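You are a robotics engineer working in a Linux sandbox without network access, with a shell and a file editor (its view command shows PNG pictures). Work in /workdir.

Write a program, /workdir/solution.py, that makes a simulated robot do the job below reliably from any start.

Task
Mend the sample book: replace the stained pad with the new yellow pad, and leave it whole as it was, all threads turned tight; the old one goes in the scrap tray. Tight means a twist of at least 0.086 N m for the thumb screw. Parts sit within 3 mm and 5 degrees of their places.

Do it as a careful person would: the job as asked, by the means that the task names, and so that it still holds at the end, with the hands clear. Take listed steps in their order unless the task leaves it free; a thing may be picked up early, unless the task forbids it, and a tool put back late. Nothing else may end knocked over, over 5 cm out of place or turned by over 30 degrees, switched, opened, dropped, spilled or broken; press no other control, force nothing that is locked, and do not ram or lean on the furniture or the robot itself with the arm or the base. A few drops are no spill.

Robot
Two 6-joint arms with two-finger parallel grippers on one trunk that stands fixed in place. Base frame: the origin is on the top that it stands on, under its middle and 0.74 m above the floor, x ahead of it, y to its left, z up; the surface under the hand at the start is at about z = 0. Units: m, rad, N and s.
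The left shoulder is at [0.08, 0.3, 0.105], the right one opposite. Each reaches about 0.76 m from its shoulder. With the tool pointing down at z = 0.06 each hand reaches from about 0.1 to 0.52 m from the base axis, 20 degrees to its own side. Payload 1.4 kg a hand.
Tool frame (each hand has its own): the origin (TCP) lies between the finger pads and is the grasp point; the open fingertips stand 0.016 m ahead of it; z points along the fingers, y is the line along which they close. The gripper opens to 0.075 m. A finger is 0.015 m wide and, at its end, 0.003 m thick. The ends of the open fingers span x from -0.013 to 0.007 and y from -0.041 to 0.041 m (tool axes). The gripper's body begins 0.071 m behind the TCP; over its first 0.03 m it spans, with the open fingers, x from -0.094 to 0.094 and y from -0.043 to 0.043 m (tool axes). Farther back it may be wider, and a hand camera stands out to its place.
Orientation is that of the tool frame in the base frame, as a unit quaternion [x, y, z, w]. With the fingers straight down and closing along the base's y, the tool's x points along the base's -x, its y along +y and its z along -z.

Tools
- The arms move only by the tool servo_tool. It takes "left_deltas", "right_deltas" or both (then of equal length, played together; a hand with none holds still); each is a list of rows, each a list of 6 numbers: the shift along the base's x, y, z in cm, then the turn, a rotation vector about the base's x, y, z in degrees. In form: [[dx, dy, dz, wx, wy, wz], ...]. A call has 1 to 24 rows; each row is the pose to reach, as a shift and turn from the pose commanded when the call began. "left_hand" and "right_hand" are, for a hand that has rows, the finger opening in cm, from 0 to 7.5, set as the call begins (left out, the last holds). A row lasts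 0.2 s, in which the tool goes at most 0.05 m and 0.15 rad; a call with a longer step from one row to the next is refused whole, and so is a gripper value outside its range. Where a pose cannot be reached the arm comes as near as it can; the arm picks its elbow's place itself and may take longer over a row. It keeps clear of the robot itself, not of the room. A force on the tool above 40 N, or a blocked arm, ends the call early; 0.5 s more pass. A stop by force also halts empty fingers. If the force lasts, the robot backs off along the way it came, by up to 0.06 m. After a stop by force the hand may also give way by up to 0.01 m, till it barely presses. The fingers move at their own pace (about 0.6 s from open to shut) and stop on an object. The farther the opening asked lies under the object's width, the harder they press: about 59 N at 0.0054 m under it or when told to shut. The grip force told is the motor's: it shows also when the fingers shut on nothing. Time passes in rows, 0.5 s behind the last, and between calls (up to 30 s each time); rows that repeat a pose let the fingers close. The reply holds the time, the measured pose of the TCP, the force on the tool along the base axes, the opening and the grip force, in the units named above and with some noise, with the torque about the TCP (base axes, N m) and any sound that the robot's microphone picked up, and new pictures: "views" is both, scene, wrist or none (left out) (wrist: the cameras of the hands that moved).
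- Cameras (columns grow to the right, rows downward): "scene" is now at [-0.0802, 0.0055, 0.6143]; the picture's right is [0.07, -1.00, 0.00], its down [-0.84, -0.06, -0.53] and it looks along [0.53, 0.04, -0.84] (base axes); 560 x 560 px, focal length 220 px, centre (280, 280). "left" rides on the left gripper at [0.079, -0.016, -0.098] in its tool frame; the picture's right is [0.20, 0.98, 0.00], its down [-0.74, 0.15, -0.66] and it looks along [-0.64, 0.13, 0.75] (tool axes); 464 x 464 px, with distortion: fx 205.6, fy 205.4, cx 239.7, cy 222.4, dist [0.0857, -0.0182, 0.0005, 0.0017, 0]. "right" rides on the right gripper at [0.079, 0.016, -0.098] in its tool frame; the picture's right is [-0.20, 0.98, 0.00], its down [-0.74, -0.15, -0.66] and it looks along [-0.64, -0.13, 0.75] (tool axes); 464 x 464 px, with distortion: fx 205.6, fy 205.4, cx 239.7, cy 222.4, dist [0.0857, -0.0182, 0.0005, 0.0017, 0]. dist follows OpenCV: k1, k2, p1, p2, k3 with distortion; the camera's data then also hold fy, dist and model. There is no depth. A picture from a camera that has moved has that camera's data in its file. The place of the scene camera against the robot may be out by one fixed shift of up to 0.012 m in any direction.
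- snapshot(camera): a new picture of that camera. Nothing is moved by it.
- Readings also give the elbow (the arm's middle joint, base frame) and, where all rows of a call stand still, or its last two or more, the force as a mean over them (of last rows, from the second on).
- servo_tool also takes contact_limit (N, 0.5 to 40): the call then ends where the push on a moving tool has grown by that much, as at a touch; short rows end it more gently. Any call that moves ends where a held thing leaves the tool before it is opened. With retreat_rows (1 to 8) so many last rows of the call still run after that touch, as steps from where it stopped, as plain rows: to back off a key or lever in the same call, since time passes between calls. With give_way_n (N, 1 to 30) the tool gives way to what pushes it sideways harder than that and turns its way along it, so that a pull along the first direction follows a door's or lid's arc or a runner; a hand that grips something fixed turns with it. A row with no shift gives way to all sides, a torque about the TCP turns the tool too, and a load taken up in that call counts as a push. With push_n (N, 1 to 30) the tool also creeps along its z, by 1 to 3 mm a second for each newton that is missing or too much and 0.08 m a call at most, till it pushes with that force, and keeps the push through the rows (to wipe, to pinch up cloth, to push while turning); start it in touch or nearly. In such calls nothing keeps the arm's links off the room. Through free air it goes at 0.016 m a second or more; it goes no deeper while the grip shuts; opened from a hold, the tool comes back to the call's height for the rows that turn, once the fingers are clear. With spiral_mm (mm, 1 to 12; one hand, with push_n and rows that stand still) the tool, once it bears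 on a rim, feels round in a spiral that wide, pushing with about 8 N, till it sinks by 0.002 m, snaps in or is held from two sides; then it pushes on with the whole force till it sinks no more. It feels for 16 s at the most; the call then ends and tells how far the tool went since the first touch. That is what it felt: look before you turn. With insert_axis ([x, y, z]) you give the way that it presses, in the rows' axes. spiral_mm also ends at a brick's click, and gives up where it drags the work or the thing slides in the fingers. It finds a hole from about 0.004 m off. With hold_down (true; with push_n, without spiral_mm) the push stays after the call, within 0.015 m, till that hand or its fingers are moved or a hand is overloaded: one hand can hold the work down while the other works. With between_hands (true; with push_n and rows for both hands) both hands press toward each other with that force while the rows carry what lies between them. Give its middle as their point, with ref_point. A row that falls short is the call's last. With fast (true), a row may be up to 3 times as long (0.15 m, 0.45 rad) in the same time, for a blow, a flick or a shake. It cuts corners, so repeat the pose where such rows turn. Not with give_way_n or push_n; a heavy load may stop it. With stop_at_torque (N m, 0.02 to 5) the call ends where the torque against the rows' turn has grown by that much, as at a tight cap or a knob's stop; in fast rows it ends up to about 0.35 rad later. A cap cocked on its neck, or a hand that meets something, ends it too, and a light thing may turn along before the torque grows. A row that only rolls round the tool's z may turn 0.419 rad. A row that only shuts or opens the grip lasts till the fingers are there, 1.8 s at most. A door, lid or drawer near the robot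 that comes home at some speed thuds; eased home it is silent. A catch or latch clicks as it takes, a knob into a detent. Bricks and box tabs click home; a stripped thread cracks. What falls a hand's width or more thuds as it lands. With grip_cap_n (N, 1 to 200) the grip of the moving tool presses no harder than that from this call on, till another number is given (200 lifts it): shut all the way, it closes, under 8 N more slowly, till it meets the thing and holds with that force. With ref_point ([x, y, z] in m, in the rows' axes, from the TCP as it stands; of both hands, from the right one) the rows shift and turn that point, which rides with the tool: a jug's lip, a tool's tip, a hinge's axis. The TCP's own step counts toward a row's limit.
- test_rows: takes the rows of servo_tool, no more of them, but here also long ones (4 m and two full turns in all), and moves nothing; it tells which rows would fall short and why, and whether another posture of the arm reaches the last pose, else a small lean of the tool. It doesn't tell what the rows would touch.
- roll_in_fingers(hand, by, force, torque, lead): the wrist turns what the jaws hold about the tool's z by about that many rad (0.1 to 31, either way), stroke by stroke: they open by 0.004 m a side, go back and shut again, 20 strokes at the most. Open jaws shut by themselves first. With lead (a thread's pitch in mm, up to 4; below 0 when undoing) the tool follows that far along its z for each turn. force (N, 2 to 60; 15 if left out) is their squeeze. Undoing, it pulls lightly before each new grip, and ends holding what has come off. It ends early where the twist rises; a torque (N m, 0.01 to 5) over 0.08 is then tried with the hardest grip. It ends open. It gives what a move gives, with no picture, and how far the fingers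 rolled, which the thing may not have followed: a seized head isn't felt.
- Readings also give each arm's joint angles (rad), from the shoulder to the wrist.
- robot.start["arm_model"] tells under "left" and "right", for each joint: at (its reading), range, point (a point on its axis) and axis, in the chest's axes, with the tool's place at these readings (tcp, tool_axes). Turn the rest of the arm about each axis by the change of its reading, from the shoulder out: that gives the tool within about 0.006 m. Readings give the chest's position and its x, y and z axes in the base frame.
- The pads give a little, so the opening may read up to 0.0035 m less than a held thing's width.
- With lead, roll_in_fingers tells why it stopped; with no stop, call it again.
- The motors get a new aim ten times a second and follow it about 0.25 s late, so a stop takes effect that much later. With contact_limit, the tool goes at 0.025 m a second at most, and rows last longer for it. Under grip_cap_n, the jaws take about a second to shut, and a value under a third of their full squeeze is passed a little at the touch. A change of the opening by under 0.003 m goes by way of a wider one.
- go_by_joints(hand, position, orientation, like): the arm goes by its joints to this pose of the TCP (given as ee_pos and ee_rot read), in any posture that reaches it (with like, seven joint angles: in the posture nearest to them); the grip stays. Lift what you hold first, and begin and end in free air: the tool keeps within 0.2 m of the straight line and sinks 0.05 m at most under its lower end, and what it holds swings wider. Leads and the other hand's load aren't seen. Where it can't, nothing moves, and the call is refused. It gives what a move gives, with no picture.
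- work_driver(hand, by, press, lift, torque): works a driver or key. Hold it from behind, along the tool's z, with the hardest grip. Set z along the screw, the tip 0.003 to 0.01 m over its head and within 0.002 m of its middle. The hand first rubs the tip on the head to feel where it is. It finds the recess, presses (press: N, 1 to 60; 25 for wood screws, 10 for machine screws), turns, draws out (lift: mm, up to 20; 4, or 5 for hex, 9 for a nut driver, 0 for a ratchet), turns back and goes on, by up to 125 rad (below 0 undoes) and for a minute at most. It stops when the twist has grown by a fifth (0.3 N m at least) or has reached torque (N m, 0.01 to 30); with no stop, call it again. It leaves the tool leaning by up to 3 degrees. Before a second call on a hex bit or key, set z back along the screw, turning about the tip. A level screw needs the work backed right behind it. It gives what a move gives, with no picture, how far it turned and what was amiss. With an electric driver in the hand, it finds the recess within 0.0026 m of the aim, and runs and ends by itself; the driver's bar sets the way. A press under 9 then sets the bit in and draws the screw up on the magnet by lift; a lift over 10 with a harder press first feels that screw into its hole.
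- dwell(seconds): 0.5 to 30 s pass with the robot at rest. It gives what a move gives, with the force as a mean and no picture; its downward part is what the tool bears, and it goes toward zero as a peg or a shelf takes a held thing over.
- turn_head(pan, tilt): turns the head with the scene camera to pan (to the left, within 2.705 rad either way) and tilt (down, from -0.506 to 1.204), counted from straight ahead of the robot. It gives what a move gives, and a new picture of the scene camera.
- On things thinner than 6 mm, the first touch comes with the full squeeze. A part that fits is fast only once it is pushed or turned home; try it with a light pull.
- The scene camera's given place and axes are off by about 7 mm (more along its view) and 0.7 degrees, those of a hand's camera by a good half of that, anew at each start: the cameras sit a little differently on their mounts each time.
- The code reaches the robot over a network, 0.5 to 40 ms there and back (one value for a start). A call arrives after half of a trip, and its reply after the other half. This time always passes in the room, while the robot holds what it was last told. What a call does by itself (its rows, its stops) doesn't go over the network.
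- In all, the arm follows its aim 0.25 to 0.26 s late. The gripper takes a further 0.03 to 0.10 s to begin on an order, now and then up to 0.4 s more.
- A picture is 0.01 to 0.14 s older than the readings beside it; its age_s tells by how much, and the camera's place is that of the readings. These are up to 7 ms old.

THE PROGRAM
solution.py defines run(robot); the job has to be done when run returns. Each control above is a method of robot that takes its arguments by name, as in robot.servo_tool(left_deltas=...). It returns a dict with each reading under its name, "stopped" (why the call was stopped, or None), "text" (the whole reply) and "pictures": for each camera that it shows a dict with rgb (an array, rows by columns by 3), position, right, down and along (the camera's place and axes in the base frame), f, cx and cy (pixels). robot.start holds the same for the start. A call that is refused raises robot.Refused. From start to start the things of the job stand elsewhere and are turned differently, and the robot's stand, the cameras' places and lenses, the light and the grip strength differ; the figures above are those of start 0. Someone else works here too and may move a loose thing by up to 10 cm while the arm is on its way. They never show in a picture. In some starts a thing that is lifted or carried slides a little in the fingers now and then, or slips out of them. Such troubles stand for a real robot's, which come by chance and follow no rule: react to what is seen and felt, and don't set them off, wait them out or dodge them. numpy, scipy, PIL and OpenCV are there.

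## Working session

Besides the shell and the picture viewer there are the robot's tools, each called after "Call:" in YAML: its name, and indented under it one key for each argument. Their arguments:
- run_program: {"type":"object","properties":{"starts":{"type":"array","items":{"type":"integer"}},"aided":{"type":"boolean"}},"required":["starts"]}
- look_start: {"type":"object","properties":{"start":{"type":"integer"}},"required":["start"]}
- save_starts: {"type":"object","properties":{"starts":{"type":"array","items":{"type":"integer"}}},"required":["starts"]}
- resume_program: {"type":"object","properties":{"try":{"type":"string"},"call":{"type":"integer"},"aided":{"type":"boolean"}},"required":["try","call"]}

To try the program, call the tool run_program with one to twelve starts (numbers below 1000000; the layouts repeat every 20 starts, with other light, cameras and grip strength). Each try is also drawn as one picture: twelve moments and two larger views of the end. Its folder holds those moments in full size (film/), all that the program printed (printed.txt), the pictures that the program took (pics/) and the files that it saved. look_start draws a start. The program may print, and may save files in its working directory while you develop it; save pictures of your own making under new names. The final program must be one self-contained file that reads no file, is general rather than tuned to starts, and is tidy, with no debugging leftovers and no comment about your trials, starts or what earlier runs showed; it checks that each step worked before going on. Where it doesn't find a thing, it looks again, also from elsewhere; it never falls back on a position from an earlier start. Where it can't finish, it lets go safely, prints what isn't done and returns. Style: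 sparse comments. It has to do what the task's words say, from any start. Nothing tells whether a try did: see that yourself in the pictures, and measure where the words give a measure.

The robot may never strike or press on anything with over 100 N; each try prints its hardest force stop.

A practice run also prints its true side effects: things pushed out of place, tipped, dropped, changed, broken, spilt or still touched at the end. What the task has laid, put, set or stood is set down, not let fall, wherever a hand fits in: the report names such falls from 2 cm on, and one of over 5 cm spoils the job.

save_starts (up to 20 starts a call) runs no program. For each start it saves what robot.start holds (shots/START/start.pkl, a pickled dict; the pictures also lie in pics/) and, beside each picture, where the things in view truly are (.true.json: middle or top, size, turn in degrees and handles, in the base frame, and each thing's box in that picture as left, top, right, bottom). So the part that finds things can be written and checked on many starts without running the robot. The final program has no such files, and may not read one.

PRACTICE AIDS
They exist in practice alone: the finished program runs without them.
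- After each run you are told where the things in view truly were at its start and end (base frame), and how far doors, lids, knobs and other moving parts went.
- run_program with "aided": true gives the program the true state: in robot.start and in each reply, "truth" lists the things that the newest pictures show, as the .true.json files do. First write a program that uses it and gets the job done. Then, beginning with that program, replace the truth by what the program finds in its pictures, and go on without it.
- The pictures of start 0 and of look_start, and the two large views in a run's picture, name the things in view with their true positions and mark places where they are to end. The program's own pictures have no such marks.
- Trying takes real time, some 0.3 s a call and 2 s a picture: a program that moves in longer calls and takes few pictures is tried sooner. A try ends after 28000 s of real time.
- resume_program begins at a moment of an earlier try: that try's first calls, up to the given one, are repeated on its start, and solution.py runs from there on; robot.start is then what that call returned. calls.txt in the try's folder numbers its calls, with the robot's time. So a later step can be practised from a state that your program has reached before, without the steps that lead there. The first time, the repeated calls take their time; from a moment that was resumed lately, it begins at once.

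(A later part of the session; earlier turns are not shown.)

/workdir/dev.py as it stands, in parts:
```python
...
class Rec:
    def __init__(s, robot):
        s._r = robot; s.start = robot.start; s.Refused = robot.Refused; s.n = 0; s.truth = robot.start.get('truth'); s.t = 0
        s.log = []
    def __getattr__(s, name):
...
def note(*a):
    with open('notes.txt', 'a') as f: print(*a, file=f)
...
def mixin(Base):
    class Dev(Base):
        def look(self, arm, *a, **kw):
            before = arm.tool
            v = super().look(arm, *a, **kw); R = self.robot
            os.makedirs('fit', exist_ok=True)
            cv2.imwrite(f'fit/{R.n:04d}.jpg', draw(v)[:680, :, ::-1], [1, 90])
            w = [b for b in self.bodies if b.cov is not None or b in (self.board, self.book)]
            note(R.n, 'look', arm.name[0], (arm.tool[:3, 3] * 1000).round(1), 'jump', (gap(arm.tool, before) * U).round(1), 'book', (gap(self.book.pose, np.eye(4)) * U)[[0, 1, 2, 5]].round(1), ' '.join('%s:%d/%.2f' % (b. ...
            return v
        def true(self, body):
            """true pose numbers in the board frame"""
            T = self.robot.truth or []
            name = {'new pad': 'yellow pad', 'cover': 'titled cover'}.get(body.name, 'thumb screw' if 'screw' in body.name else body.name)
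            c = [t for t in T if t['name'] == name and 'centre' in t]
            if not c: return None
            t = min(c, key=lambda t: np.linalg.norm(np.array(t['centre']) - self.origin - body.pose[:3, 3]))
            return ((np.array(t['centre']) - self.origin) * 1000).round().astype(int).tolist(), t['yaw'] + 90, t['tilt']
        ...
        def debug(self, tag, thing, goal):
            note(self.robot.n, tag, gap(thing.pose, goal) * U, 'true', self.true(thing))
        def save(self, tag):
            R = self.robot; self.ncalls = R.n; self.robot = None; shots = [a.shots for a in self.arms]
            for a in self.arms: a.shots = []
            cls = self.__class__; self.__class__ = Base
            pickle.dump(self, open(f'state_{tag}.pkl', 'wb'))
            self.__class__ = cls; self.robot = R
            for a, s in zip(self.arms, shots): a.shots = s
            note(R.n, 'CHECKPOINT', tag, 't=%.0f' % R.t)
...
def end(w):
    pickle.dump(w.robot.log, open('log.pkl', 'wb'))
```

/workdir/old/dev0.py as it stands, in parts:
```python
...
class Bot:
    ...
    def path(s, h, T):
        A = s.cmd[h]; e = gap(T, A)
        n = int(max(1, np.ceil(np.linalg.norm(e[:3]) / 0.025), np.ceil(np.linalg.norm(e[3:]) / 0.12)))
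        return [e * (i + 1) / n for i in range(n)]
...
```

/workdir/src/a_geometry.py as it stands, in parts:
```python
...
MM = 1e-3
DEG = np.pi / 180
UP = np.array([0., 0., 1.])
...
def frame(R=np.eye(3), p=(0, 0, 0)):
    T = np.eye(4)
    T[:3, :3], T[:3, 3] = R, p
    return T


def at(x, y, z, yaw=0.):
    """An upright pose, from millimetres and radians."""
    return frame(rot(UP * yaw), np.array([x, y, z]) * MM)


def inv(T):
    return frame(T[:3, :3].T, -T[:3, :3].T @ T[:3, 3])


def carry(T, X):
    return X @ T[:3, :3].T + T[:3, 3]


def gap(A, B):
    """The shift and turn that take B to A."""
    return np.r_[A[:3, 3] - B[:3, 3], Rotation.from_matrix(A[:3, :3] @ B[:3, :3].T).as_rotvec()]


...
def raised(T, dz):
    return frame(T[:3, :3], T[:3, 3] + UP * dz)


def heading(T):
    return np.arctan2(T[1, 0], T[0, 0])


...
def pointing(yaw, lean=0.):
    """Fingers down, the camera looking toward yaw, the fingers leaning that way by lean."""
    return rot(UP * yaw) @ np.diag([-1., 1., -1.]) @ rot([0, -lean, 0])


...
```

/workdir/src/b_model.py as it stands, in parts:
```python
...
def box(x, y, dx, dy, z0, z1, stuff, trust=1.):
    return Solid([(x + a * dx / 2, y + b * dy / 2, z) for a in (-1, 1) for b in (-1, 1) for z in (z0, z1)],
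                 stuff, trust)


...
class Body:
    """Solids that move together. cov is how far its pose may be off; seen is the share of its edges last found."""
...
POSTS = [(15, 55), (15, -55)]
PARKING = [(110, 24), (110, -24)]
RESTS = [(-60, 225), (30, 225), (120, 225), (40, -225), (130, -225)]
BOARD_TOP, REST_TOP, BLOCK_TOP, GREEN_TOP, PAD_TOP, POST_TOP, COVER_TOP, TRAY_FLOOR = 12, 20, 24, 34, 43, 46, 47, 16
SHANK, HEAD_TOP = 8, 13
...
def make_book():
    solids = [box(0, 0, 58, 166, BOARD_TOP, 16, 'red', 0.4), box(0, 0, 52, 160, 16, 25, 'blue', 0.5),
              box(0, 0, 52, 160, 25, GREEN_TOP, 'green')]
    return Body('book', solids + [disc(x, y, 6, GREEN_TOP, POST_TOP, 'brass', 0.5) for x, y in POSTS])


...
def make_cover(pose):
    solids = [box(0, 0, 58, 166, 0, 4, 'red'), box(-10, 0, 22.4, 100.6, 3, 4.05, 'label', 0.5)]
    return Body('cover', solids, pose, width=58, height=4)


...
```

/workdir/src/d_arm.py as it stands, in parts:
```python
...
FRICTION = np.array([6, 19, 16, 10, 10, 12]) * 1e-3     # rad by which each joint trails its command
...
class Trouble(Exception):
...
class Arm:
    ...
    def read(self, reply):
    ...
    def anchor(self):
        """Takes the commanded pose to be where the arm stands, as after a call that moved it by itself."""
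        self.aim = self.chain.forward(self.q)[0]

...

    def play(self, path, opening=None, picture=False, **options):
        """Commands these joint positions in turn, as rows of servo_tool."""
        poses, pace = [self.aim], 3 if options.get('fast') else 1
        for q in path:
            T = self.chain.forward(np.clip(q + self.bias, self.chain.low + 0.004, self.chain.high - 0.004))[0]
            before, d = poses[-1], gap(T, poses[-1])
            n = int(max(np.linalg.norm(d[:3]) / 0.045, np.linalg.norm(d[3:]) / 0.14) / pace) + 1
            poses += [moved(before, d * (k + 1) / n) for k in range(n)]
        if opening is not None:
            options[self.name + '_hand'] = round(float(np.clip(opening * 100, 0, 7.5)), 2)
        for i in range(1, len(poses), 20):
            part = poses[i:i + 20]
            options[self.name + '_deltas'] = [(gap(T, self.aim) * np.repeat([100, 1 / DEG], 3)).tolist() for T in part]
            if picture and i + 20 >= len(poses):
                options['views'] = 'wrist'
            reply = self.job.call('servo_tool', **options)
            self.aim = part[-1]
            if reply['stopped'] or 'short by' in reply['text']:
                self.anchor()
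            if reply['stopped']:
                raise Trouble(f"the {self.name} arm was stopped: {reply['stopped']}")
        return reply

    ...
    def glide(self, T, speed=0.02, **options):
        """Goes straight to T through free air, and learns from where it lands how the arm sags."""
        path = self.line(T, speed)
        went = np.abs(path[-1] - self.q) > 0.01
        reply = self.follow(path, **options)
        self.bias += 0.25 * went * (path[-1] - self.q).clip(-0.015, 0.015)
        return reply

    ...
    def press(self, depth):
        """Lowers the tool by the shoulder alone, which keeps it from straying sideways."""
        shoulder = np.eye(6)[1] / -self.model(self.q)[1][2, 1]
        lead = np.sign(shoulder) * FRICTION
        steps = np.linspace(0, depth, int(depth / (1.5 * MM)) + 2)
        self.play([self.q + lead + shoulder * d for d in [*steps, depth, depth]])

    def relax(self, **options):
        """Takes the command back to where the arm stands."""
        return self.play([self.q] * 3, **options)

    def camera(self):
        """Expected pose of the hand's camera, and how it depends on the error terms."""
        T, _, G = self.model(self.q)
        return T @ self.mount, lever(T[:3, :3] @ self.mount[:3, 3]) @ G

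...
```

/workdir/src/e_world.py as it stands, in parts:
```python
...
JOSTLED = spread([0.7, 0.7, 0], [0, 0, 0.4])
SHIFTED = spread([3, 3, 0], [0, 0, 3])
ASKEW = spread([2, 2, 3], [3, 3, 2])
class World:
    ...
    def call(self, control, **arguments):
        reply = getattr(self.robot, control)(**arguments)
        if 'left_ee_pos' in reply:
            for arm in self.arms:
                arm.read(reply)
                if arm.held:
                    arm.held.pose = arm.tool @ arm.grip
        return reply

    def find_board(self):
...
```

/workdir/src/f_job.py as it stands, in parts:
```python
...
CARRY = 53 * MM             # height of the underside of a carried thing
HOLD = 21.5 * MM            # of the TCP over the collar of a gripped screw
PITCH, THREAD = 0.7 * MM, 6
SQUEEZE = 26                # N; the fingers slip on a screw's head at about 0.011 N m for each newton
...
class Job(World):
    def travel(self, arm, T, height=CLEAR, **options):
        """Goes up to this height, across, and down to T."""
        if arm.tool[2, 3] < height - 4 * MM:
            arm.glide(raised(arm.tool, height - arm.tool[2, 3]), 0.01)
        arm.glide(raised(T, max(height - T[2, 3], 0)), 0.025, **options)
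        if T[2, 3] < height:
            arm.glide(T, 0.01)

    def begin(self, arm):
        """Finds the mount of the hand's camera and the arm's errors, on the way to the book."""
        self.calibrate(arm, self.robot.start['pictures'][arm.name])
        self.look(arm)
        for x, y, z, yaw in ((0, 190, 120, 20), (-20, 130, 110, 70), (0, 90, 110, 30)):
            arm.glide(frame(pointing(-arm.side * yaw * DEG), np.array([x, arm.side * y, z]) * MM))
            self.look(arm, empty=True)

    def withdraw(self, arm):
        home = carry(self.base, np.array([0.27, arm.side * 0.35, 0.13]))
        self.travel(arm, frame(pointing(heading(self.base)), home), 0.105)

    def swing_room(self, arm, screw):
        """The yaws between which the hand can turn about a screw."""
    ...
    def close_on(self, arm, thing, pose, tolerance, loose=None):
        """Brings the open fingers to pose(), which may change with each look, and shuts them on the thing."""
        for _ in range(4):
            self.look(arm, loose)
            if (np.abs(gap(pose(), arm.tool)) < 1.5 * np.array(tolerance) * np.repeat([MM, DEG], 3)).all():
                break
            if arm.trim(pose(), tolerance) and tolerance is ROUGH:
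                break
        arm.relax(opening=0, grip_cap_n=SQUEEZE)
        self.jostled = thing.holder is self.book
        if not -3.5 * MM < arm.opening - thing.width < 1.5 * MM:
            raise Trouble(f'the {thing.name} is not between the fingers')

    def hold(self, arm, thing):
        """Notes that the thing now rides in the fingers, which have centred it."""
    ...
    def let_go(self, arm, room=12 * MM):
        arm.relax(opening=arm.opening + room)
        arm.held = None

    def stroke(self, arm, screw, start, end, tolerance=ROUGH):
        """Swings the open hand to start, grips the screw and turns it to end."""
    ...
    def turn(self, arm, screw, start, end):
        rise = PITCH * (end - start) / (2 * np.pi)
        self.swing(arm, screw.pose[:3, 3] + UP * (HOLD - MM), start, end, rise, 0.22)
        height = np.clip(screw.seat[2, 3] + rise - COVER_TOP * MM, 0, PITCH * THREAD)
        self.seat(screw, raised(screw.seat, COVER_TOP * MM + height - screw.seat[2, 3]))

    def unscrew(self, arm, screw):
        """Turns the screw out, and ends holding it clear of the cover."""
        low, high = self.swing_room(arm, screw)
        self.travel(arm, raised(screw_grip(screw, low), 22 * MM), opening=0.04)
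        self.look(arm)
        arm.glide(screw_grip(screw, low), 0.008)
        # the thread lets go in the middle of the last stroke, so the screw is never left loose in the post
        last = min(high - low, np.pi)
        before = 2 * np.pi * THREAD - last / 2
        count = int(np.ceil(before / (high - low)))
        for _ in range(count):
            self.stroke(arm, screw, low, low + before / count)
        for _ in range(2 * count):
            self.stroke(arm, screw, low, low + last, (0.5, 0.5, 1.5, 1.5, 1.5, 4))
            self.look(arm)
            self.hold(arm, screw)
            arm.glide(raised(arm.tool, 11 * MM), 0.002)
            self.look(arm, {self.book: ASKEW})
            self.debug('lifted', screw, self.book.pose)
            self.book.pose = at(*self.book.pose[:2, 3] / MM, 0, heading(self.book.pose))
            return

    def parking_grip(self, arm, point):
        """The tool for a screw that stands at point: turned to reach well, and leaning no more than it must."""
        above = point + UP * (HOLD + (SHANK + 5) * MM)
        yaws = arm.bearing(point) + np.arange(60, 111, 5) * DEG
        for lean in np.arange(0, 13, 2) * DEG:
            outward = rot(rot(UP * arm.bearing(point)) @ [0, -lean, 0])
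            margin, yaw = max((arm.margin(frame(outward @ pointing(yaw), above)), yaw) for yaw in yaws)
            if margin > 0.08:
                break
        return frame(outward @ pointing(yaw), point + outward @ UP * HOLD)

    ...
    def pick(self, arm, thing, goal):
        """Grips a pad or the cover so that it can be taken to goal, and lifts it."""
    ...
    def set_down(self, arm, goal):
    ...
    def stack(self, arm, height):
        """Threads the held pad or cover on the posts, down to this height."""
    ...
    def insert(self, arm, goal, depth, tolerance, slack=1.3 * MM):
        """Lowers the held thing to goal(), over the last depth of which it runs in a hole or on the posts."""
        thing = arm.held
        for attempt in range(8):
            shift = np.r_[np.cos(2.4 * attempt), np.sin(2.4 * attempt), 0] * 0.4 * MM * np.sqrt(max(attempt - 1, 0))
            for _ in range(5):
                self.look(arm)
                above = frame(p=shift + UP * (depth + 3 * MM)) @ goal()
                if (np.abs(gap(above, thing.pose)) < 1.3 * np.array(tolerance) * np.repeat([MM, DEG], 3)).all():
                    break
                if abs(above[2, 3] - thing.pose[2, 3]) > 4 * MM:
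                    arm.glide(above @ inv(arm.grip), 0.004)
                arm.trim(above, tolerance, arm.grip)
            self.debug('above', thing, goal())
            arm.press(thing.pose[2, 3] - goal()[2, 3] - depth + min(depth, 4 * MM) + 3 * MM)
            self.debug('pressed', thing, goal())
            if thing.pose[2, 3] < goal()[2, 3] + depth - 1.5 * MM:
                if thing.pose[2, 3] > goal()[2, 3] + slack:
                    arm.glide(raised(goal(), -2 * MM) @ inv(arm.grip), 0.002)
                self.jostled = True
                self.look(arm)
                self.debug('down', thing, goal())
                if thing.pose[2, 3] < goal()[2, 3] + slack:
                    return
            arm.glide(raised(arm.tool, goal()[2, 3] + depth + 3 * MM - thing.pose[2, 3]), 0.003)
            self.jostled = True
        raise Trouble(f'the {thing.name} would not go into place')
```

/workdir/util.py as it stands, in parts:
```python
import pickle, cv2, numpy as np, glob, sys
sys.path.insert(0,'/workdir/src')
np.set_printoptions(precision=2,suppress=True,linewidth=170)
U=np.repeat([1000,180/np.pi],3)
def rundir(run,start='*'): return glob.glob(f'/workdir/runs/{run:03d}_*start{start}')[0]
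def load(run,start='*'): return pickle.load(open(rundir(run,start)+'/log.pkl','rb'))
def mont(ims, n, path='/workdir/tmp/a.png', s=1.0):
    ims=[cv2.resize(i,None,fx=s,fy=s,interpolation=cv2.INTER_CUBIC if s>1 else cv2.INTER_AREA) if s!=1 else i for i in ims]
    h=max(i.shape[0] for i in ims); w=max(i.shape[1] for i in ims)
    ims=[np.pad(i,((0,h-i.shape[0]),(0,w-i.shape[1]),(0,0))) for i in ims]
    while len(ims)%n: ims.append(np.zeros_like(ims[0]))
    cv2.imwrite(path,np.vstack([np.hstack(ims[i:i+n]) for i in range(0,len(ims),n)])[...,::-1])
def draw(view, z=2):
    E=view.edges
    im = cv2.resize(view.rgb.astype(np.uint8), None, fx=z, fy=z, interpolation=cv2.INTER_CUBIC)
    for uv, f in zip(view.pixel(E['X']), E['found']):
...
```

```bash
cd /workdir && python3 -c "
from util import *
mont([cv2.imread(f'runs/015_start1/fit/{n:04d}.jpg')[100:680,150:800,::-1] for n in (82,177,192,96,99,102)],3)
ys=[]
for n,name,kw,r in load(15,1)[:195]:
    if name=='snapshot' and n>104:
        t=[x for x in r['truth'] if x['name']=='thumb screw' and x['centre'][1]<0]
        if t: ys.append((n,t[0]['yaw']))
    elif 'grip_cap_n' in kw and n>104: ys.append(('g',r['left_gripper_width'],r['left_gripper_force']))
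print(ys)
"
```

```text
[(108, -90.0), (111, -90.0), ('g', 0.0205, 22.2), (117, 95.0), ('g', 0.0205, 24.8), (130, -83.0), ('g', 0.0203, 25.6), (136, 94.0), ('g', 0.0202, 25.9), (141, -93.0), ('g', 0.02, 24.0), (146, 85.0), ('g', 0.0201, 24.9), (151, -102.0), ('g', 0.0204, 25.3), (156, 76.0), ('g', 0.0205, 25.8), (161, -103.0), ('g', 0.0204, 25.7), (167, 73.0), ('g', 0.0205, 25.5), (172, -118.0), ('g', 0.0202, 19.8), (177, 65.0), (187, 65.0), ('g', 0.0206, 24.9), (190, -116.0), (192, -116.0)]
```

View /workdir/tmp/a.png

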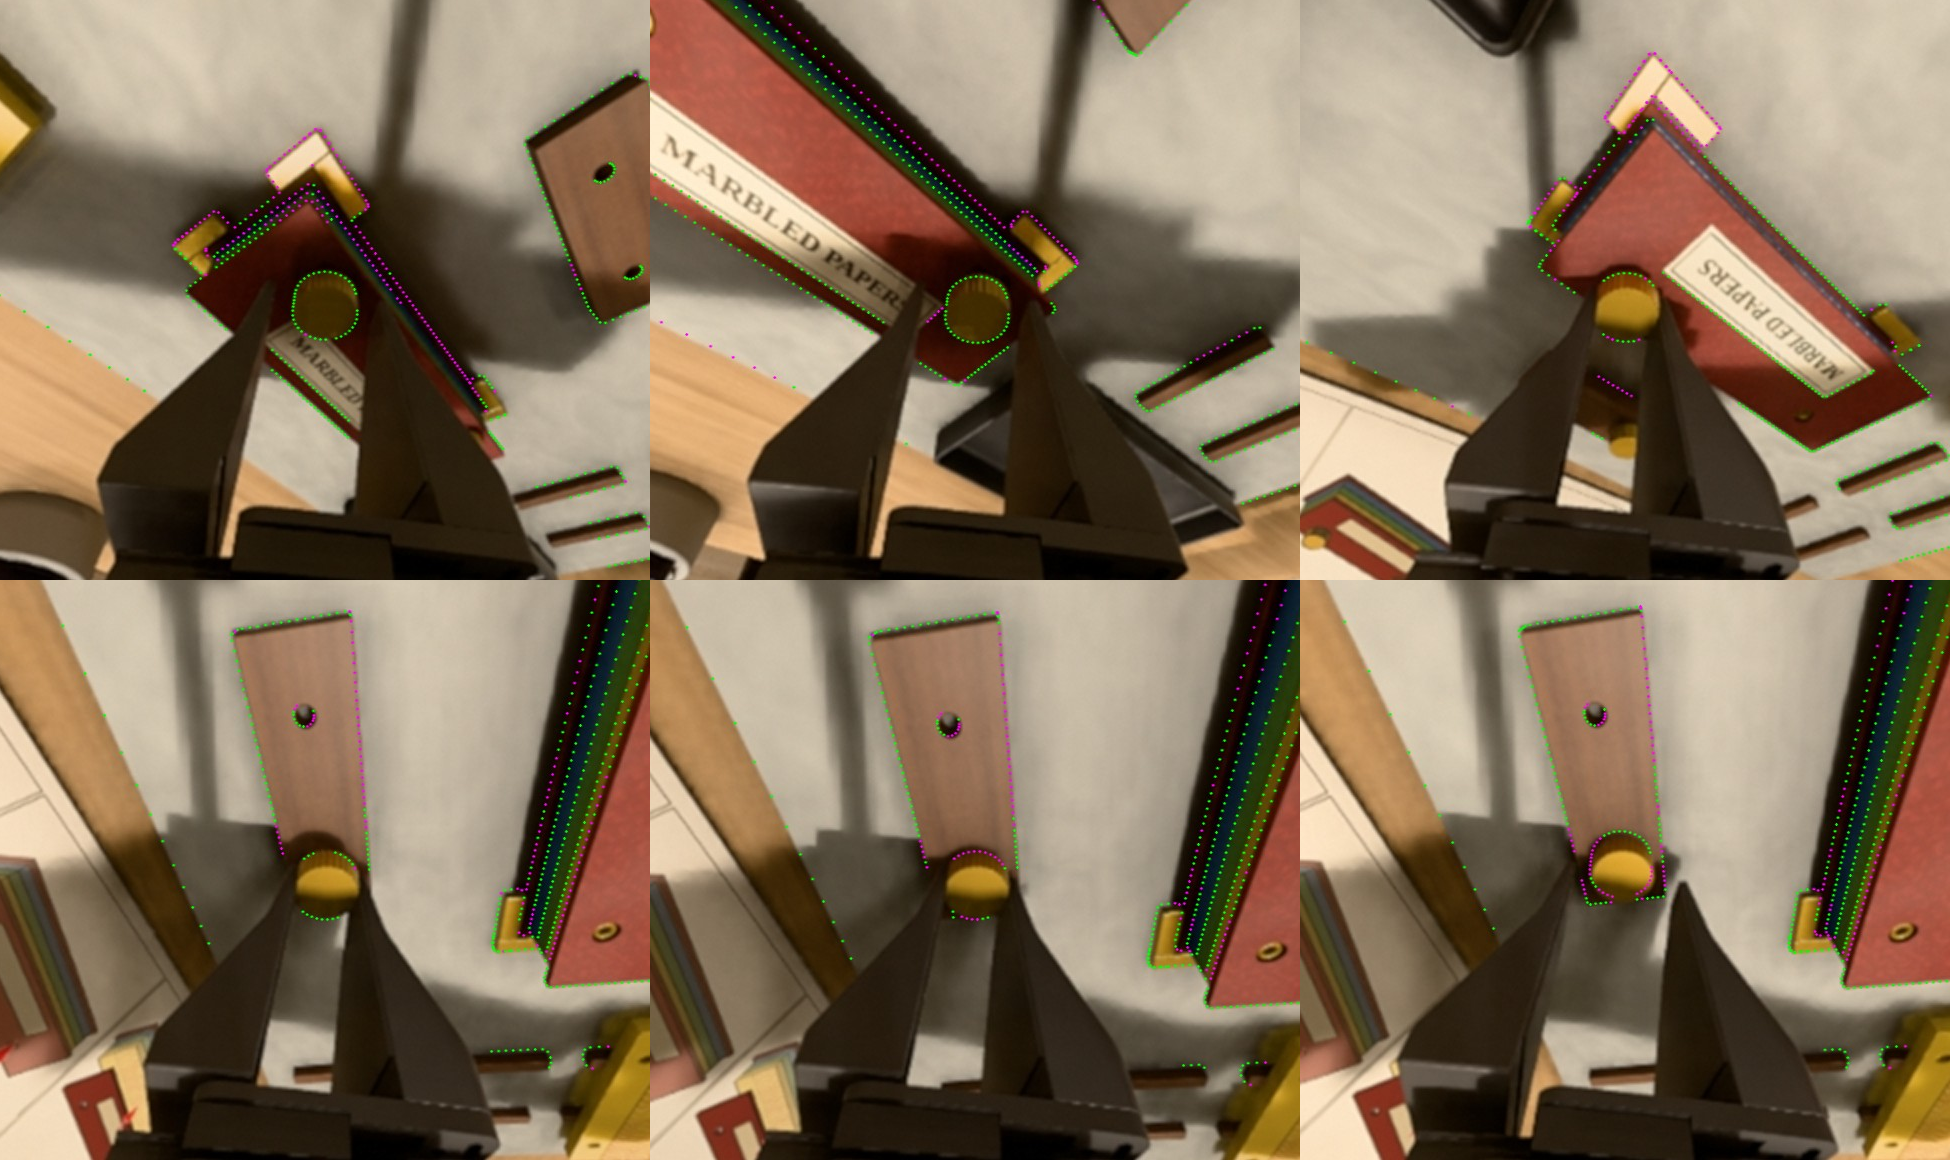

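```bash
cd /workdir && python3 - <<'EOF'
s=open('src/d_arm.py').read()
s=s.replace('''        steps = np.linspace(0, depth, int(depth / (1.5 * MM)) + 2)''','''        steps = np.linspace(0, depth, int(abs(depth) / (1.5 * MM)) + 2)''')
s=s.replace("lead = np.sign(shoulder) * FRICTION\n","lead = np.sign(shoulder * depth) * FRICTION\n")
s=s.replace('''    def relax(self, **options):
        """Takes the command back to where the arm stands."""
        return self.play([self.q] * 3, **options)
''','''    def fingers(self, opening, **options):
        """Opens or shuts the fingers where the arm stands, and waits until they are there."""
        options[self.name + '_hand'] = round(float(min(opening * 100, 7.5)), 2)
        options[self.name + '_deltas'] = [[0] * 6]
        for _ in range(4):
            reply = self.job.call('servo_tool', **options)
            if reply['stopped']:
                self.anchor()
            if self.opening > min(opening, 0.075) - 2 * MM if opening else reply[self.name + '_gripper_force'] > 15:
                return
''')
s=s.replace("""            reply = self.job.call('servo_tool', **options)
            self.aim = part[-1]""","""            reply = self.job.call('servo_tool', **options)
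            self.aim = part[-1]""")
s=s.replace("""            if picture and i + 20 >= len(poses):
                options['views'] = 'wrist'
""","").replace("opening=None, picture=False,","opening=None,")
open('src/d_arm.py','w').write(s)

s=open('src/f_job.py').read()
s=s.replace("arm.relax(opening=0, grip_cap_n=SQUEEZE)","arm.fingers(0, grip_cap_n=SQUEEZE)")
s=s.replace("""        arm.relax(opening=arm.opening + room)
""","""        if arm.held:
            arm.play([arm.q])
        arm.fingers(arm.opening + room)
""")
a=s.index("        # the thread lets go"); b=s.index("    def parking_grip")
s=s[:a]+'''        # the strokes without a test end short of the thread's end, so the screw is never left loose in the post
        safe = 2 * np.pi * THREAD - 30 * DEG
        count = int(np.ceil(safe / (high - low)))
        for _ in range(count):
            self.stroke(arm, screw, low, low + safe / count)
        for _ in range(count):
            self.stroke(arm, screw, low, high, (0.6, 0.6, 1.5, 1.5, 1.5, 4))
            if self.comes_out(arm, screw):
                return
        raise Trouble(f'the {screw.name} would not come out')

    def comes_out(self, arm, screw):
        """Lifts the gripped screw a little and sees whether the book stays down; if not, lowers it again."""
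        self.look(arm)
        self.hold(arm, screw)
        book, start = self.book.pose, arm.tool
        for _ in range(6):
            lift = arm.tool[2, 3] - start[2, 3]
            if lift > 2.8 * MM:
                break
            arm.press(-(3.8 * MM - lift) - _ * MM)
        self.look(arm, {self.book: ASKEW})
        follows = carry(self.book.pose, screw.seat[:3, 3])[2] - screw.seat[2, 3]
        lift = arm.tool[2, 3] - start[2, 3]
        self.debug(f'lifted {lift * 1000:.1f} follows {follows * 1000:.1f}', screw, book)
        self.book.pose = book
        if lift > 2 * MM and follows < 0.4 * lift:
            return True
        arm.press(lift + 2 * MM)
        self.let_go(arm, 16 * MM)
        self.seat(screw, screw.seat)
        return False

'''+s[b:]
s=s.replace("""            self.debug('above', thing, goal())
""","""            self.debug('above', thing, goal())
            if np.linalg.norm(gap(above, thing.pose)[:3]) > 4 * MM:
                break
""")
s+='''
    def screw_in(self, arm, screw, post):
        """Takes a parked screw to its post and turns it tight."""
        grip = lambda: self.parking_grip(arm, screw.pose[:3, 3])
        self.travel(arm, raised(grip(), 12 * MM), opening=0.04)
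        self.look(arm, {screw: SHIFTED})
        first = grip()
        arm.glide(first, 0.005)
        self.close_on(arm, screw, lambda: frame(first[:3, :3], screw.pose[:3, 3] - first[:3, 2] * HOLD),
                      (0.6, 0.6, 1, 1.5, 1.5, 4), {screw: JOSTLED})
        self.look(arm, {screw: JOSTLED})
        self.debug('gripped', screw, np.eye(4))
        self.hold(arm, screw)
        arm.glide(raised(arm.tool, 12 * MM), 0.003)
        seat = at(*post, COVER_TOP + PITCH * THREAD / MM)
        low, high = self.swing_room(arm, Body('', [], seat))
        seat = seat @ at(0, 0, 0, high - heading(frame(pointing(0.)) @ arm.grip))
        above = raised(self.book.pose @ seat, 7 * MM)
        arm.glide(frame(screw.pose[:3, :3], (screw.pose[:3, 3] + above[:3, 3]) / 2 * [1, 1, 0] + UP * (CARRY + SHANK * MM)) @ inv(arm.grip), 0.01)
        arm.glide(raised(above, 3 * MM) @ inv(arm.grip), 0.01)
        self.save('over' + screw.name[0])
        self.insert(arm, lambda: self.book.pose @ seat, (POST_TOP + SHANK) * MM - seat[2, 3], (0.3, 0.3, 1.5, 1.5, 1.5, 5))
        self.save('in' + screw.name[0])
        arm.held = None
        self.seat(screw, seat)
        self.turn(arm, screw, high, low)
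        twists = [arm.twist]
        for _ in range(int(2 * np.pi * (THREAD + 3) / (high - low))):
            self.debug(f'twist {twists[-1]}', screw, self.book.pose)
            self.stroke(arm, screw, high, low)
            twists.append(arm.twist)
            if len(twists) > 4 and min(twists[-2:]) > np.median(twists) + 0.12:
                break
        else:
            raise Trouble(f'the {screw.name} did not turn tight')
        self.debug(f'twist {twists[-1]}', screw, self.book.pose)
        self.let_go(arm, 16 * MM)
'''
open('src/f_job.py','w').write(s)

s=open('src/b_model.py').read()
s=s.replace("""[box(0, 0, 58, 166, BOARD_TOP, 16, 'red', 0.4), box(0, 0, 52, 160, 16, 25, 'blue', 0.5),""","""[box(0, 0, 58, 166, BOARD_TOP, 16, 'red', 0.1), box(0, 0, 52, 160, 16, 25, 'blue', 0.1),""")
s=s.replace("'label', 0.5)","'label', 1.5)")
open('src/b_model.py','w').write(s)

s=open('dev.py').read()
s=s.replace("""            before = arm.tool
            v = super().look(arm, *a, **kw); R = self.robot
""","""            before = arm.tool; pre = [(b.pose, b.holder and b.holder.name) for b in self.bodies]; cam, G = arm.camera(); cc = G @ arm.cov @ G.T
            v = super().look(arm, *a, **kw); R = self.robot
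            R.looks.append(dict(n=R.n, arm=arm.name, png=cv2.imencode('.png', v.rgb.astype(np.uint8))[1], f=v.f, centre=v.centre, dist=v.dist, cam0=cam, cov=cc, cam=v.pose, mount=arm.mount,
                                tool=arm.tool, opening=arm.opening, held=arm.held and arm.held.name, pre=pre, post=[(b.name, b.pose, b.cov, b.shown, b.seen) for b in self.bodies],
                                truth=[self.true(b) for b in self.bodies] if self.origin is not None else None))
""")
s=s.replace("s.log = []","s.log = []; s.looks = []")
s=s.replace("""    pickle.dump(w.robot.log, open('log.pkl', 'wb'))""","""    pickle.dump(w.robot.log, open('log.pkl', 'wb')); pickle.dump(w.robot.looks, open('looks.pkl', 'wb'))
def guarded(w, f):
    import traceback; t0 = time.time()
    try: f()
    except Exception as e: note(traceback.format_exc()); print('FAILED', repr(e)[:150])
    note('real', round(time.time() - t0), 'sim', w.robot.t); end(w)""")
s=s.replace("'cover': 'titled cover'}","'cover': 'titled cover', 'book': 'back cover', 'work board': 'grey work board'}")
open('dev.py','w').write(s)
EOF
cat > flow.py <<'EOF'
from dev import *
from f_job import *
def flow(w, first=None, last=None):
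    L, R = w.arms
    def begun(): w.find_board(); w.begin(R); w.withdraw(R); w.begin(L)
    def out(i):
        s = w.screws[i]
        a = max(w.arms, key=lambda a: np.diff(w.swing_room(a, s))[0] + 0.3 * (a is L)); s.arm = a
        if a is R: w.withdraw(L)
        w.unscrew(a, s)
    def park(i):
        s = w.screws[i]; w.park(s.arm, s, PARKING[i])
        if s.arm is R: w.withdraw(R)
    def cover():
        goal = at(*RESTS[1], REST_TOP); w.pick(L, w.cover, goal); w.set_down(L, goal); w.withdraw(L)
    def old():
        goal = raised(w.tray.pose, 4 * MM); w.pick(R, w.old, goal); w.set_down(R, goal); w.withdraw(R)
    def back(i):
        s = w.screws[i]
        if s.arm is R: w.withdraw(L)
        w.screw_in(s.arm, s, POSTS[i])
    steps = [('begun', begun), ('outl', lambda: out(0)), ('parkedl', lambda: park(0)), ('outr', lambda: out(1)), ('parkedr', lambda: park(1)), ('cover', cover), ('old', old),
             ('new', lambda: w.pick(L, w.new, at(0, 0, GREEN_TOP))), ('stacked', lambda: w.stack(L, GREEN_TOP)), ('cover2', lambda: w.pick(L, w.cover, at(0, 0, PAD_TOP))),
             ('covered', lambda: w.stack(L, PAD_TOP)), ('tightl', lambda: back(0)), ('tightr', lambda: back(1)), ('done', lambda: [w.withdraw(a) for a in w.arms])]
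    names = [n for n, _ in steps]
    for n, f in steps[names.index(first) + 1 if first else 0:names.index(last) + 1 if last else None]:
        f(); w.save(n)
EOF
cat > solution.py <<'EOF'
import sys; sys.path.insert(0, '/workdir')
from flow import *
def run(robot):
    w = begin(Job, robot)
    guarded(w, lambda: flow(w))
EOF
```

```text
(no output)
```

Call:
run_program:
  starts: [1,7]
  aided: true

```text
start 1: the program ran to its end; ended at 695 s after 503 calls; force stops 0; side effects: samples yellow is still touched; picture: runs/016_start1/film.png
truly, at the start (base frame, m): blue pad middle [0.332, 0.023, 0.02], turned -90.0 degrees; green pad middle [0.332, 0.023, 0.029], turned -90.0 degrees; yellow pad middle [0.272, 0.248, 0.025], turned -90.0 degrees; titled cover middle [0.332, 0.023, 0.045], turned -90.0 degrees; thumb screw middle [0.347, 0.078, 0.049], turned -90.0 degrees; thumb screw middle [0.347, -0.032, 0.049], turned -90.0 degrees; stained pad middle [0.332, 0.023, 0.038], turned -90.0 degrees; scrap tray top [0.277, -0.202, 0.016], turned -90.0 degrees; scrap tray middle [0.277, -0.202, 0.023], turned -90.0 degrees; grey work board middle [0.357, 0.023, 0.012], turned -90.0 degrees; back cover middle [0.332, 0.023, 0.029], turned -90.0 degrees; leaflet middle [0.634, 0.02, 0.133], turned -87.0 degrees; blue paste cloth middle [0.282, -0.62, 0.027], its own corners [[0.344, -0.62, 0.015], [0.302, -0.696, 0.006], [0.351, -0.654, 0.006], [0.242, -0.529, 0.001]], 20% lying open; rag tray middle [0.387, -0.632, 0.007], turned -90.0 degrees; yellow duster middle [0.514, -0.643, 0.024], its own corners [[0.421, -0.615, 0.007], [0.455, -0.665, 0.006], [0.565, -0.721, 0.006], [0.52, -0.542, 0.016]], 25% lying open
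truly, at the end (base frame, m): blue pad middle [0.332, 0.023, 0.021], turned -90.0 degrees; green pad middle [0.332, 0.023, 0.03], turned -90.0 degrees; yellow pad middle [0.334, 0.021, 0.054], turned -90.0 degrees; titled cover middle [0.363, 0.247, 0.022], turned -90.0 degrees; thumb screw middle [0.442, 0.047, 0.027], turned 71.0 degrees; thumb screw middle [0.441, 0.0, 0.027], turned 38.0 degrees; stained pad middle [0.276, -0.202, 0.021], turned -90.0 degrees; scrap tray top [0.277, -0.202, 0.016], turned -90.0 degrees; back cover middle [0.332, 0.023, 0.029], turned -90.0 degrees; grey work board middle [0.357, 0.023, 0.012], turned -90.0 degrees; scrap tray middle [0.277, -0.202, 0.023], turned -90.0 degrees; leaflet middle [0.634, 0.02, 0.133], turned -87.0 degrees; blue paste cloth middle [0.282, -0.62, 0.027], its own corners [[0.344, -0.62, 0.015], [0.302, -0.696, 0.006], [0.351, -0.654, 0.006], [0.242, -0.529, 0.001]], 20% lying open; rag tray middle [0.387, -0.632, 0.007], turned -90.0 degrees; yellow duster middle [0.514, -0.643, 0.024], its own corners [[0.421, -0.615, 0.007], [0.455, -0.665, 0.006], [0.565, -0.721, 0.006], [0.52, -0.542, 0.016]], 25% lying open
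FAILED Trouble('the new pad would not go into place')

start 7: the program ran to its end; ended at 836 s after 529 calls; force stops 0; side effects: samples screw0 is still touched; picture: runs/016_start7/film.png
truly, at the start (base frame, m): blue pad middle [0.332, 0.123, 0.02], turned -90.0 degrees; green pad middle [0.332, 0.123, 0.029], turned -90.0 degrees; yellow pad middle [0.272, 0.348, 0.025], turned -90.0 degrees; titled cover middle [0.332, 0.123, 0.045], turned -90.0 degrees; thumb screw middle [0.347, 0.178, 0.049], turned -90.0 degrees; thumb screw middle [0.347, 0.068, 0.049], turned -90.0 degrees; stained pad middle [0.332, 0.123, 0.038], turned -90.0 degrees; scrap tray top [0.277, -0.102, 0.016], turned -90.0 degrees; grey work board middle [0.357, 0.123, 0.012], turned -90.0 degrees; back cover middle [0.332, 0.123, 0.029], turned -90.0 degrees; scrap tray middle [0.277, -0.102, 0.023], turned -90.0 degrees; rag tray middle [0.387, -0.532, 0.007], turned -90.0 degrees; blue paste cloth middle [0.282, -0.52, 0.027], its own corners [[0.344, -0.52, 0.015], [0.302, -0.596, 0.006], [0.351, -0.554, 0.006], [0.242, -0.429, 0.001]], 20% lying open; leaflet middle [0.637, 0.117, 0.133], turned -93.0 degrees; yellow duster middle [0.514, -0.543, 0.024], its own corners [[0.421, -0.515, 0.007], [0.455, -0.565, 0.006], [0.565, -0.621, 0.006], [0.52, -0.442, 0.016]], 25% lying open
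truly, at the end (base frame, m): blue pad middle [0.332, 0.123, 0.02], turned -89.0 degrees; green pad middle [0.332, 0.123, 0.029], turned -89.0 degrees; yellow pad middle [0.332, 0.123, 0.038], turned -90.0 degrees; titled cover middle [0.332, 0.123, 0.045], turned -89.0 degrees; thumb screw middle [0.346, 0.178, 0.049], turned 179.0 degrees; thumb screw middle [0.441, 0.099, 0.027], turned 75.0 degrees; stained pad middle [0.278, -0.102, 0.021], turned -90.0 degrees; scrap tray top [0.277, -0.102, 0.016], turned -90.0 degrees; back cover middle [0.332, 0.123, 0.029], turned -90.0 degrees; grey work board middle [0.357, 0.123, 0.012], turned -90.0 degrees; blue paste cloth middle [0.282, -0.52, 0.027], its own corners [[0.344, -0.52, 0.015], [0.302, -0.596, 0.006], [0.351, -0.554, 0.006], [0.242, -0.429, 0.001]], 20% lying open; rag tray middle [0.387, -0.532, 0.007], turned -90.0 degrees; leaflet middle [0.637, 0.117, 0.133], turned -93.0 degrees; scrap tray middle [0.277, -0.102, 0.023], turned -90.0 degrees; yellow duster middle [0.514, -0.543, 0.024], its own corners [[0.421, -0.515, 0.007], [0.455, -0.565, 0.006], [0.565, -0.621, 0.006], [0.52, -0.442, 0.016]], 25% lying open
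FAILED Trouble('the left arm was stopped: stopped in row 11 (left hand): the held thing left the tool; the commanded pose is now the measured one')
```

```bash
cd /workdir; for s in 1 7; do grep -v " look " runs/016_start$s/notes.txt | cut -c1-130 | tail -70; done
```

```text
237 down [-0.8   0.54  1.7  -0.47  0.17 -0.51] true ([110, -23, 27], 128.0, 1)
255 above [ 0.13  0.04 11.23 -0.3  -0.73 -0.64] true ([110, -24, 36], 128.0, 1)
256 pressed [-0.47 -0.06  3.99  0.08 -0.18 -0.69] true ([110, -23, 29], 128.0, 0)
258 down [ 0.08 -0.29  1.61 -0.03 -0.27 -0.65] true ([110, -24, 27], 128.0, 0)
260 above [ 0.14 -0.11 10.44 -0.09 -0.33 -0.66] true ([110, -24, 35], 128.0, 1)
261 pressed [ 0.03  0.22  4.99  0.21  0.1  -0.66] true ([110, -24, 31], 128.0, 0)
263 down [ 0.04 -0.46  1.41 -0.1  -0.35 -0.64] true ([110, -24, 27], 128.0, 1)
268 above [ 0.18  0.18 10.48 -0.12 -0.61 -0.73] true ([111, -24, 36], 128.0, 1)
269 pressed [-1.46  0.9   1.    0.33  0.26 -0.73] true ([109, -23, 27], 128.0, 0)
270 down [-1.06  0.57  1.48  0.3   0.15 -0.73] true ([109, -23, 27], 128.0, 0)
289 above [-1.12  0.33 11.39  0.33  0.4  -0.04] true ([109, -23, 36], 128.0, 0)
290 pressed [-1.78  0.58  7.56  0.59  0.82 -0.05] true ([109, -23, 33], 128.0, 1)
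295 above [ 0.94 -0.37 11.15  0.51  0.25 -0.08] true ([111, -24, 36], 128.0, 0)
296 pressed [ 0.8  -0.44  7.5   0.67  0.48 -0.1 ] true ([111, -24, 33], 128.0, 1)
302 above [-0.51  0.52 10.26  0.98  0.93 -0.12] true ([110, -23, 35], 128.0, 1)
303 pressed [-1.4   0.83  5.68  1.25  1.46 -0.12] true ([109, -23, 32], 128.0, 2)
305 down [-1.39  0.74  1.29  0.36  0.17 -0.08] true ([109, -23, 27], 128.0, 0)
309 parked [-1.12  0.83  0.59 -0.04 -0.53  0.  ] true ([109, -23, 27], 128.0, 0)
309 CHECKPOINT parkedr t=466
314 found [-1.   -0.55 43.   -0.    0.   -0.03] true ([-1, -1, 45], 0.0, 0)
322 lifted [-1.93  0.7  48.51  0.4   0.28 -0.07] true ([-1, 0, 50], 0.0, 1)
330 down [ 1.47 -1.33 -0.09 -0.24 -0.33 -0.09] true ([32, 224, 23], 0.0, 1)
334 set [ 1.29 -1.65 -0.94  0.64 -0.2  -0.32] true ([31, 224, 22], 0.0, 0)
337 CHECKPOINT cover t=510
341 found [-0.58 -0.49 34.   -0.    0.    0.05] true ([-1, -1, 39], 0.0, 0)
347 lifted [-0.06  0.59 54.8  -0.46 -0.48 -0.21] true ([1, 0, 58], 0.0, 0)
354 down [-1.32  0.76  0.78  0.05  0.04 -0.05] true ([-56, -225, 21], 0.0, 0)
358 set [-1.48  1.08  0.84  0.05  0.04  0.05] true ([-56, -225, 21], 0.0, 0)
360 CHECKPOINT old t=548
363 found [-60.21 225.6   20.     0.     0.     0.09] true ([-60, 225, 25], 0.0, 0)
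373 lifted [-62.69 223.8   50.75   0.18   1.22   0.08] true ([-62, 225, 55], 0.0, 0)
373 CHECKPOINT new t=567
389 above [ 0.27  0.16 15.03  0.04  0.05  0.06] true ([1, 0, 50], 0.0, 1)
390 pressed [ 0.28  0.24 13.92  0.08  0.17  0.1 ] true ([1, 0, 50], 0.0, 1)
398 above [ 0.02 -0.3  15.06  0.19  0.25 -0.04] true ([1, 0, 50], 0.0, 1)
399 pressed [-0.   -0.49 13.63  0.28  0.42 -0.04] true ([1, 0, 50], 0.0, 1)
403 above [-0.09 -0.24 15.22  0.32  0.35 -0.04] true ([1, 0, 51], 0.0, 1)
404 pressed [-0.33 -0.36 13.61  0.44  0.51 -0.04] true ([1, 0, 50], 0.0, 1)
411 above [ 0.42  0.17 14.86  0.36  0.37  0.03] true ([1, 0, 50], 0.0, 1)
412 pressed [ 0.36 -0.06 13.78  0.37  0.47  0.03] true ([2, 0, 50], 0.0, 1)
430 above [-0.72 -0.18 14.83  0.44  0.51  0.04] true ([0, 0, 50], 0.0, 1)
431 pressed [-2.01  0.53  4.84  1.46  1.59  0.05] true ([-1, 0, 41], 0.0, 1)
433 down [-1.88  0.32  3.61 -0.33  0.28 -0.13] true ([-1, 0, 39], 0.0, 1)
459 above [ 0.87 -0.2  15.01  0.11  0.    0.11] true ([2, 0, 50], 0.0, 1)
460 pressed [ 0.8   0.06 13.86  0.24  0.12  0.13] true ([2, 0, 50], 0.0, 1)
466 above [-0.31  0.48 14.98  0.38  0.65 -0.02] true ([1, 0, 50], 0.0, 1)
467 pressed [-0.45  0.27 14.02  0.42  0.79 -0.01] true ([1, 0, 50], 0.0, 1)
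501 above [-0.12 -0.76 15.42  0.34  0.49  0.12] true ([1, -1, 51], 0.0, 1)
502 pressed [-0.21 -0.68 13.78  0.72  0.91  0.17] true ([1, -1, 50], 0.0, 0)
Traceback (most recent call last):
  File "/workdir/dev.py", line 70, in guarded
    try: f()
         ~^^
  File "solution.py", line 5, in <lambda>
    guarded(w, lambda: flow(w))
                       ~~~~^^^
  File "/workdir/flow.py", line 27, in flow
    f(); w.save(n)
    ~^^
  File "/workdir/flow.py", line 23, in <lambda>
    ('new', lambda: w.pick(L, w.new, at(0, 0, GREEN_TOP))), ('stacked', lambda: w.stack(L, GREEN_TOP)), ('cover2', lambda: w.pick(
                                                                                ~~~~~~~^^^^^^^^^^^^^^
  File "/workdir/src/f_job.py", line 229, in stack
    self.insert(arm, lambda: self.book.pose @ seat, depth, FINE)
    ~~~~~~~~~~~^^^^^^^^^^^^^^^^^^^^^^^^^^^^^^^^^^^^^^^^^^^^^^^^^
  File "/workdir/src/f_job.py", line 264, in insert
    raise Trouble(f'the {thing.name} would not go into place')
d_arm.Trouble: the new pad would not go into place

real 823 sim 694.6
347 lifted [-61.66 222.82  49.72   0.94   0.02   0.32] true ([-61, 225, 54], 0.0, 0)
347 CHECKPOINT new t=544
356 above [-0.   -0.35 15.09  0.18  0.55 -0.03] true ([0, -1, 53], 0.0, 0)
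357 pressed [-1.7   0.61  4.57  1.32  2.14 -0.  ] true ([-1, 0, 43], 0.0, 2)
359 down [0.   0.25 0.49 0.08 0.23 0.03] true ([0, -1, 38], 0.0, 0)
363 stacked [ 0.09  0.17  0.4  -0.35 -0.12 -0.22] true ([0, -1, 39], 0.0, 0)
363 CHECKPOINT stacked t=564
367 found [ 28.98 226.38  20.     0.    -0.    -0.38] true ([29, 226, 22], 0.0, 0)
375 lifted [ 27.48 224.7   47.78   0.75   0.78  -0.38] true ([28, 226, 50], 0.0, 1)
375 CHECKPOINT cover2 t=582
396 above [ 0.13  0.09  5.75 -0.29 -0.06 -0.05] true ([0, -1, 51], 0.0, 0)
397 pressed [-0.48  0.79  0.13  0.4   0.79 -0.04] true ([0, -1, 45], 0.0, 1)
398 down [-0.4   0.67  0.41 -0.53  0.64 -0.  ] true ([0, -1, 45], 0.0, 1)
402 stacked [-0.44  0.56  0.17  0.04 -0.43  0.21] true ([0, -1, 45], 0.0, 0)
402 CHECKPOINT covered t=610
423 gripped [108.39  24.55  23.51  -0.44   0.66  -0.02] true ([109, 24, 27], 158.0, 1)
430 CHECKPOINT overl t=665
444 above [ 0.35 -0.15  6.17 -0.18 -0.29  0.16] true ([15, 54, 60], -37.0, 1)
445 pressed [-0.2   0.15 -0.75  0.56  0.73  0.11] true ([15, 54, 54], -37.0, 1)
446 down [ 0.22  0.54 -0.67  0.52  0.69  0.05] true ([15, 54, 54], -37.0, 1)
446 CHECKPOINT inl t=679
448 twist 0.04 [ 14.64  55.1   50.81  -0.     0.   164.18] true ([16, 54, 53], 152.0, 0)
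454 twist 0.09 [ 14.61  55.11  50.42  -0.     0.   164.18] true ([16, 55, 53], -46.0, 0)
460 twist 0.09 [ 14.87  55.04  50.03  -0.     0.   164.18] true ([16, 55, 52], 116.0, 0)
466 twist 0.09 [ 14.94  55.02  49.64  -0.     0.   164.18] true ([15, 55, 52], -82.0, 0)
472 twist 0.07 [ 15.06  54.98  49.26  -0.     0.   164.18] true ([15, 55, 52], 79.0, 0)
477 twist 0.07 [ 15.04  54.99  48.87  -0.     0.   164.18] true ([15, 55, 51], 241.0, 0)
484 twist 0.05 [ 15.05  54.99  48.48  -0.     0.   164.18] true ([15, 55, 51], 43.0, 0)
489 twist 0.05 [ 15.23  54.94  48.09  -0.     0.   164.18] true ([15, 55, 51], 205.0, 0)
495 twist 0.11 [ 15.18  54.95  47.7   -0.     0.   164.18] true ([16, 55, 50], 6.0, 0)
500 twist 0.06 [ 15.33  54.91  47.31  -0.     0.   164.18] true ([15, 55, 50], 168.0, 0)
505 twist 0.16 [ 15.41  54.89  47.    -0.     0.   164.18] true ([15, 55, 50], -30.0, 0)
511 twist 0.29 [ 15.47  54.87  47.    -0.     0.   164.18] true ([15, 55, 49], 270.0, 0)
516 twist 0.1 [ 15.54  54.85  47.    -0.     0.   164.18] true ([16, 56, 49], 269.0, 0)
Traceback (most recent call last):
  File "/workdir/dev.py", line 70, in guarded
    try: f()
         ~^^
  File "solution.py", line 5, in <lambda>
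    guarded(w, lambda: flow(w))
                       ~~~~^^^
  File "/workdir/flow.py", line 27, in flow
    f(); w.save(n)
    ~^^
  File "/workdir/flow.py", line 24, in <lambda>
    ('covered', lambda: w.stack(L, PAD_TOP)), ('tightl', lambda: back(0)), ('tightr', lambda: back(1)), ('done', lambda: [w.withdr
                                                                 ~~~~^^^
  File "/workdir/flow.py", line 21, in back
    w.screw_in(s.arm, s, POSTS[i])
    ~~~~~~~~~~^^^^^^^^^^^^^^^^^^^^
  File "/workdir/src/f_job.py", line 294, in screw_in
    self.stroke(arm, screw, high, low)
    ~~~~~~~~~~~^^^^^^^^^^^^^^^^^^^^^^^
  File "/workdir/src/f_job.py", line 105, in stroke
    self.turn(arm, screw, start, end)
    ~~~~~~~~~^^^^^^^^^^^^^^^^^^^^^^^^
  File "/workdir/src/f_job.py", line 109, in turn
    self.swing(arm, screw.pose[:3, 3] + UP * (HOLD - MM), start, end, rise, 0.22)
    ~~~~~~~~~~^^^^^^^^^^^^^^^^^^^^^^^^^^^^^^^^^^^^^^^^^^^^^^^^^^^^^^^^^^^^^^^^^^^
  File "/workdir/src/f_job.py", line 66, in swing
    arm.follow(path[1:], fast=True, **options)
    ~~~~~~~~~~^^^^^^^^^^^^^^^^^^^^^^^^^^^^^^^^
  File "/workdir/src/d_arm.py", line 148, in follow
    return self.play([*rows, rows[-1], path[-1]], **options)
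           ~~~~~~~~~^^^^^^^^^^^^^^^^^^^^^^^^^^^^^^^^^^^^^^^^
  File "/workdir/src/d_arm.py", line 140, in play
    raise Trouble(f"the {self.name} arm was stopped: {reply['stopped']}")
d_arm.Trouble: the left arm was stopped: stopped in row 11 (left hand): the held thing left the tool; the commanded pose is now th

real 906 sim 836.3
```

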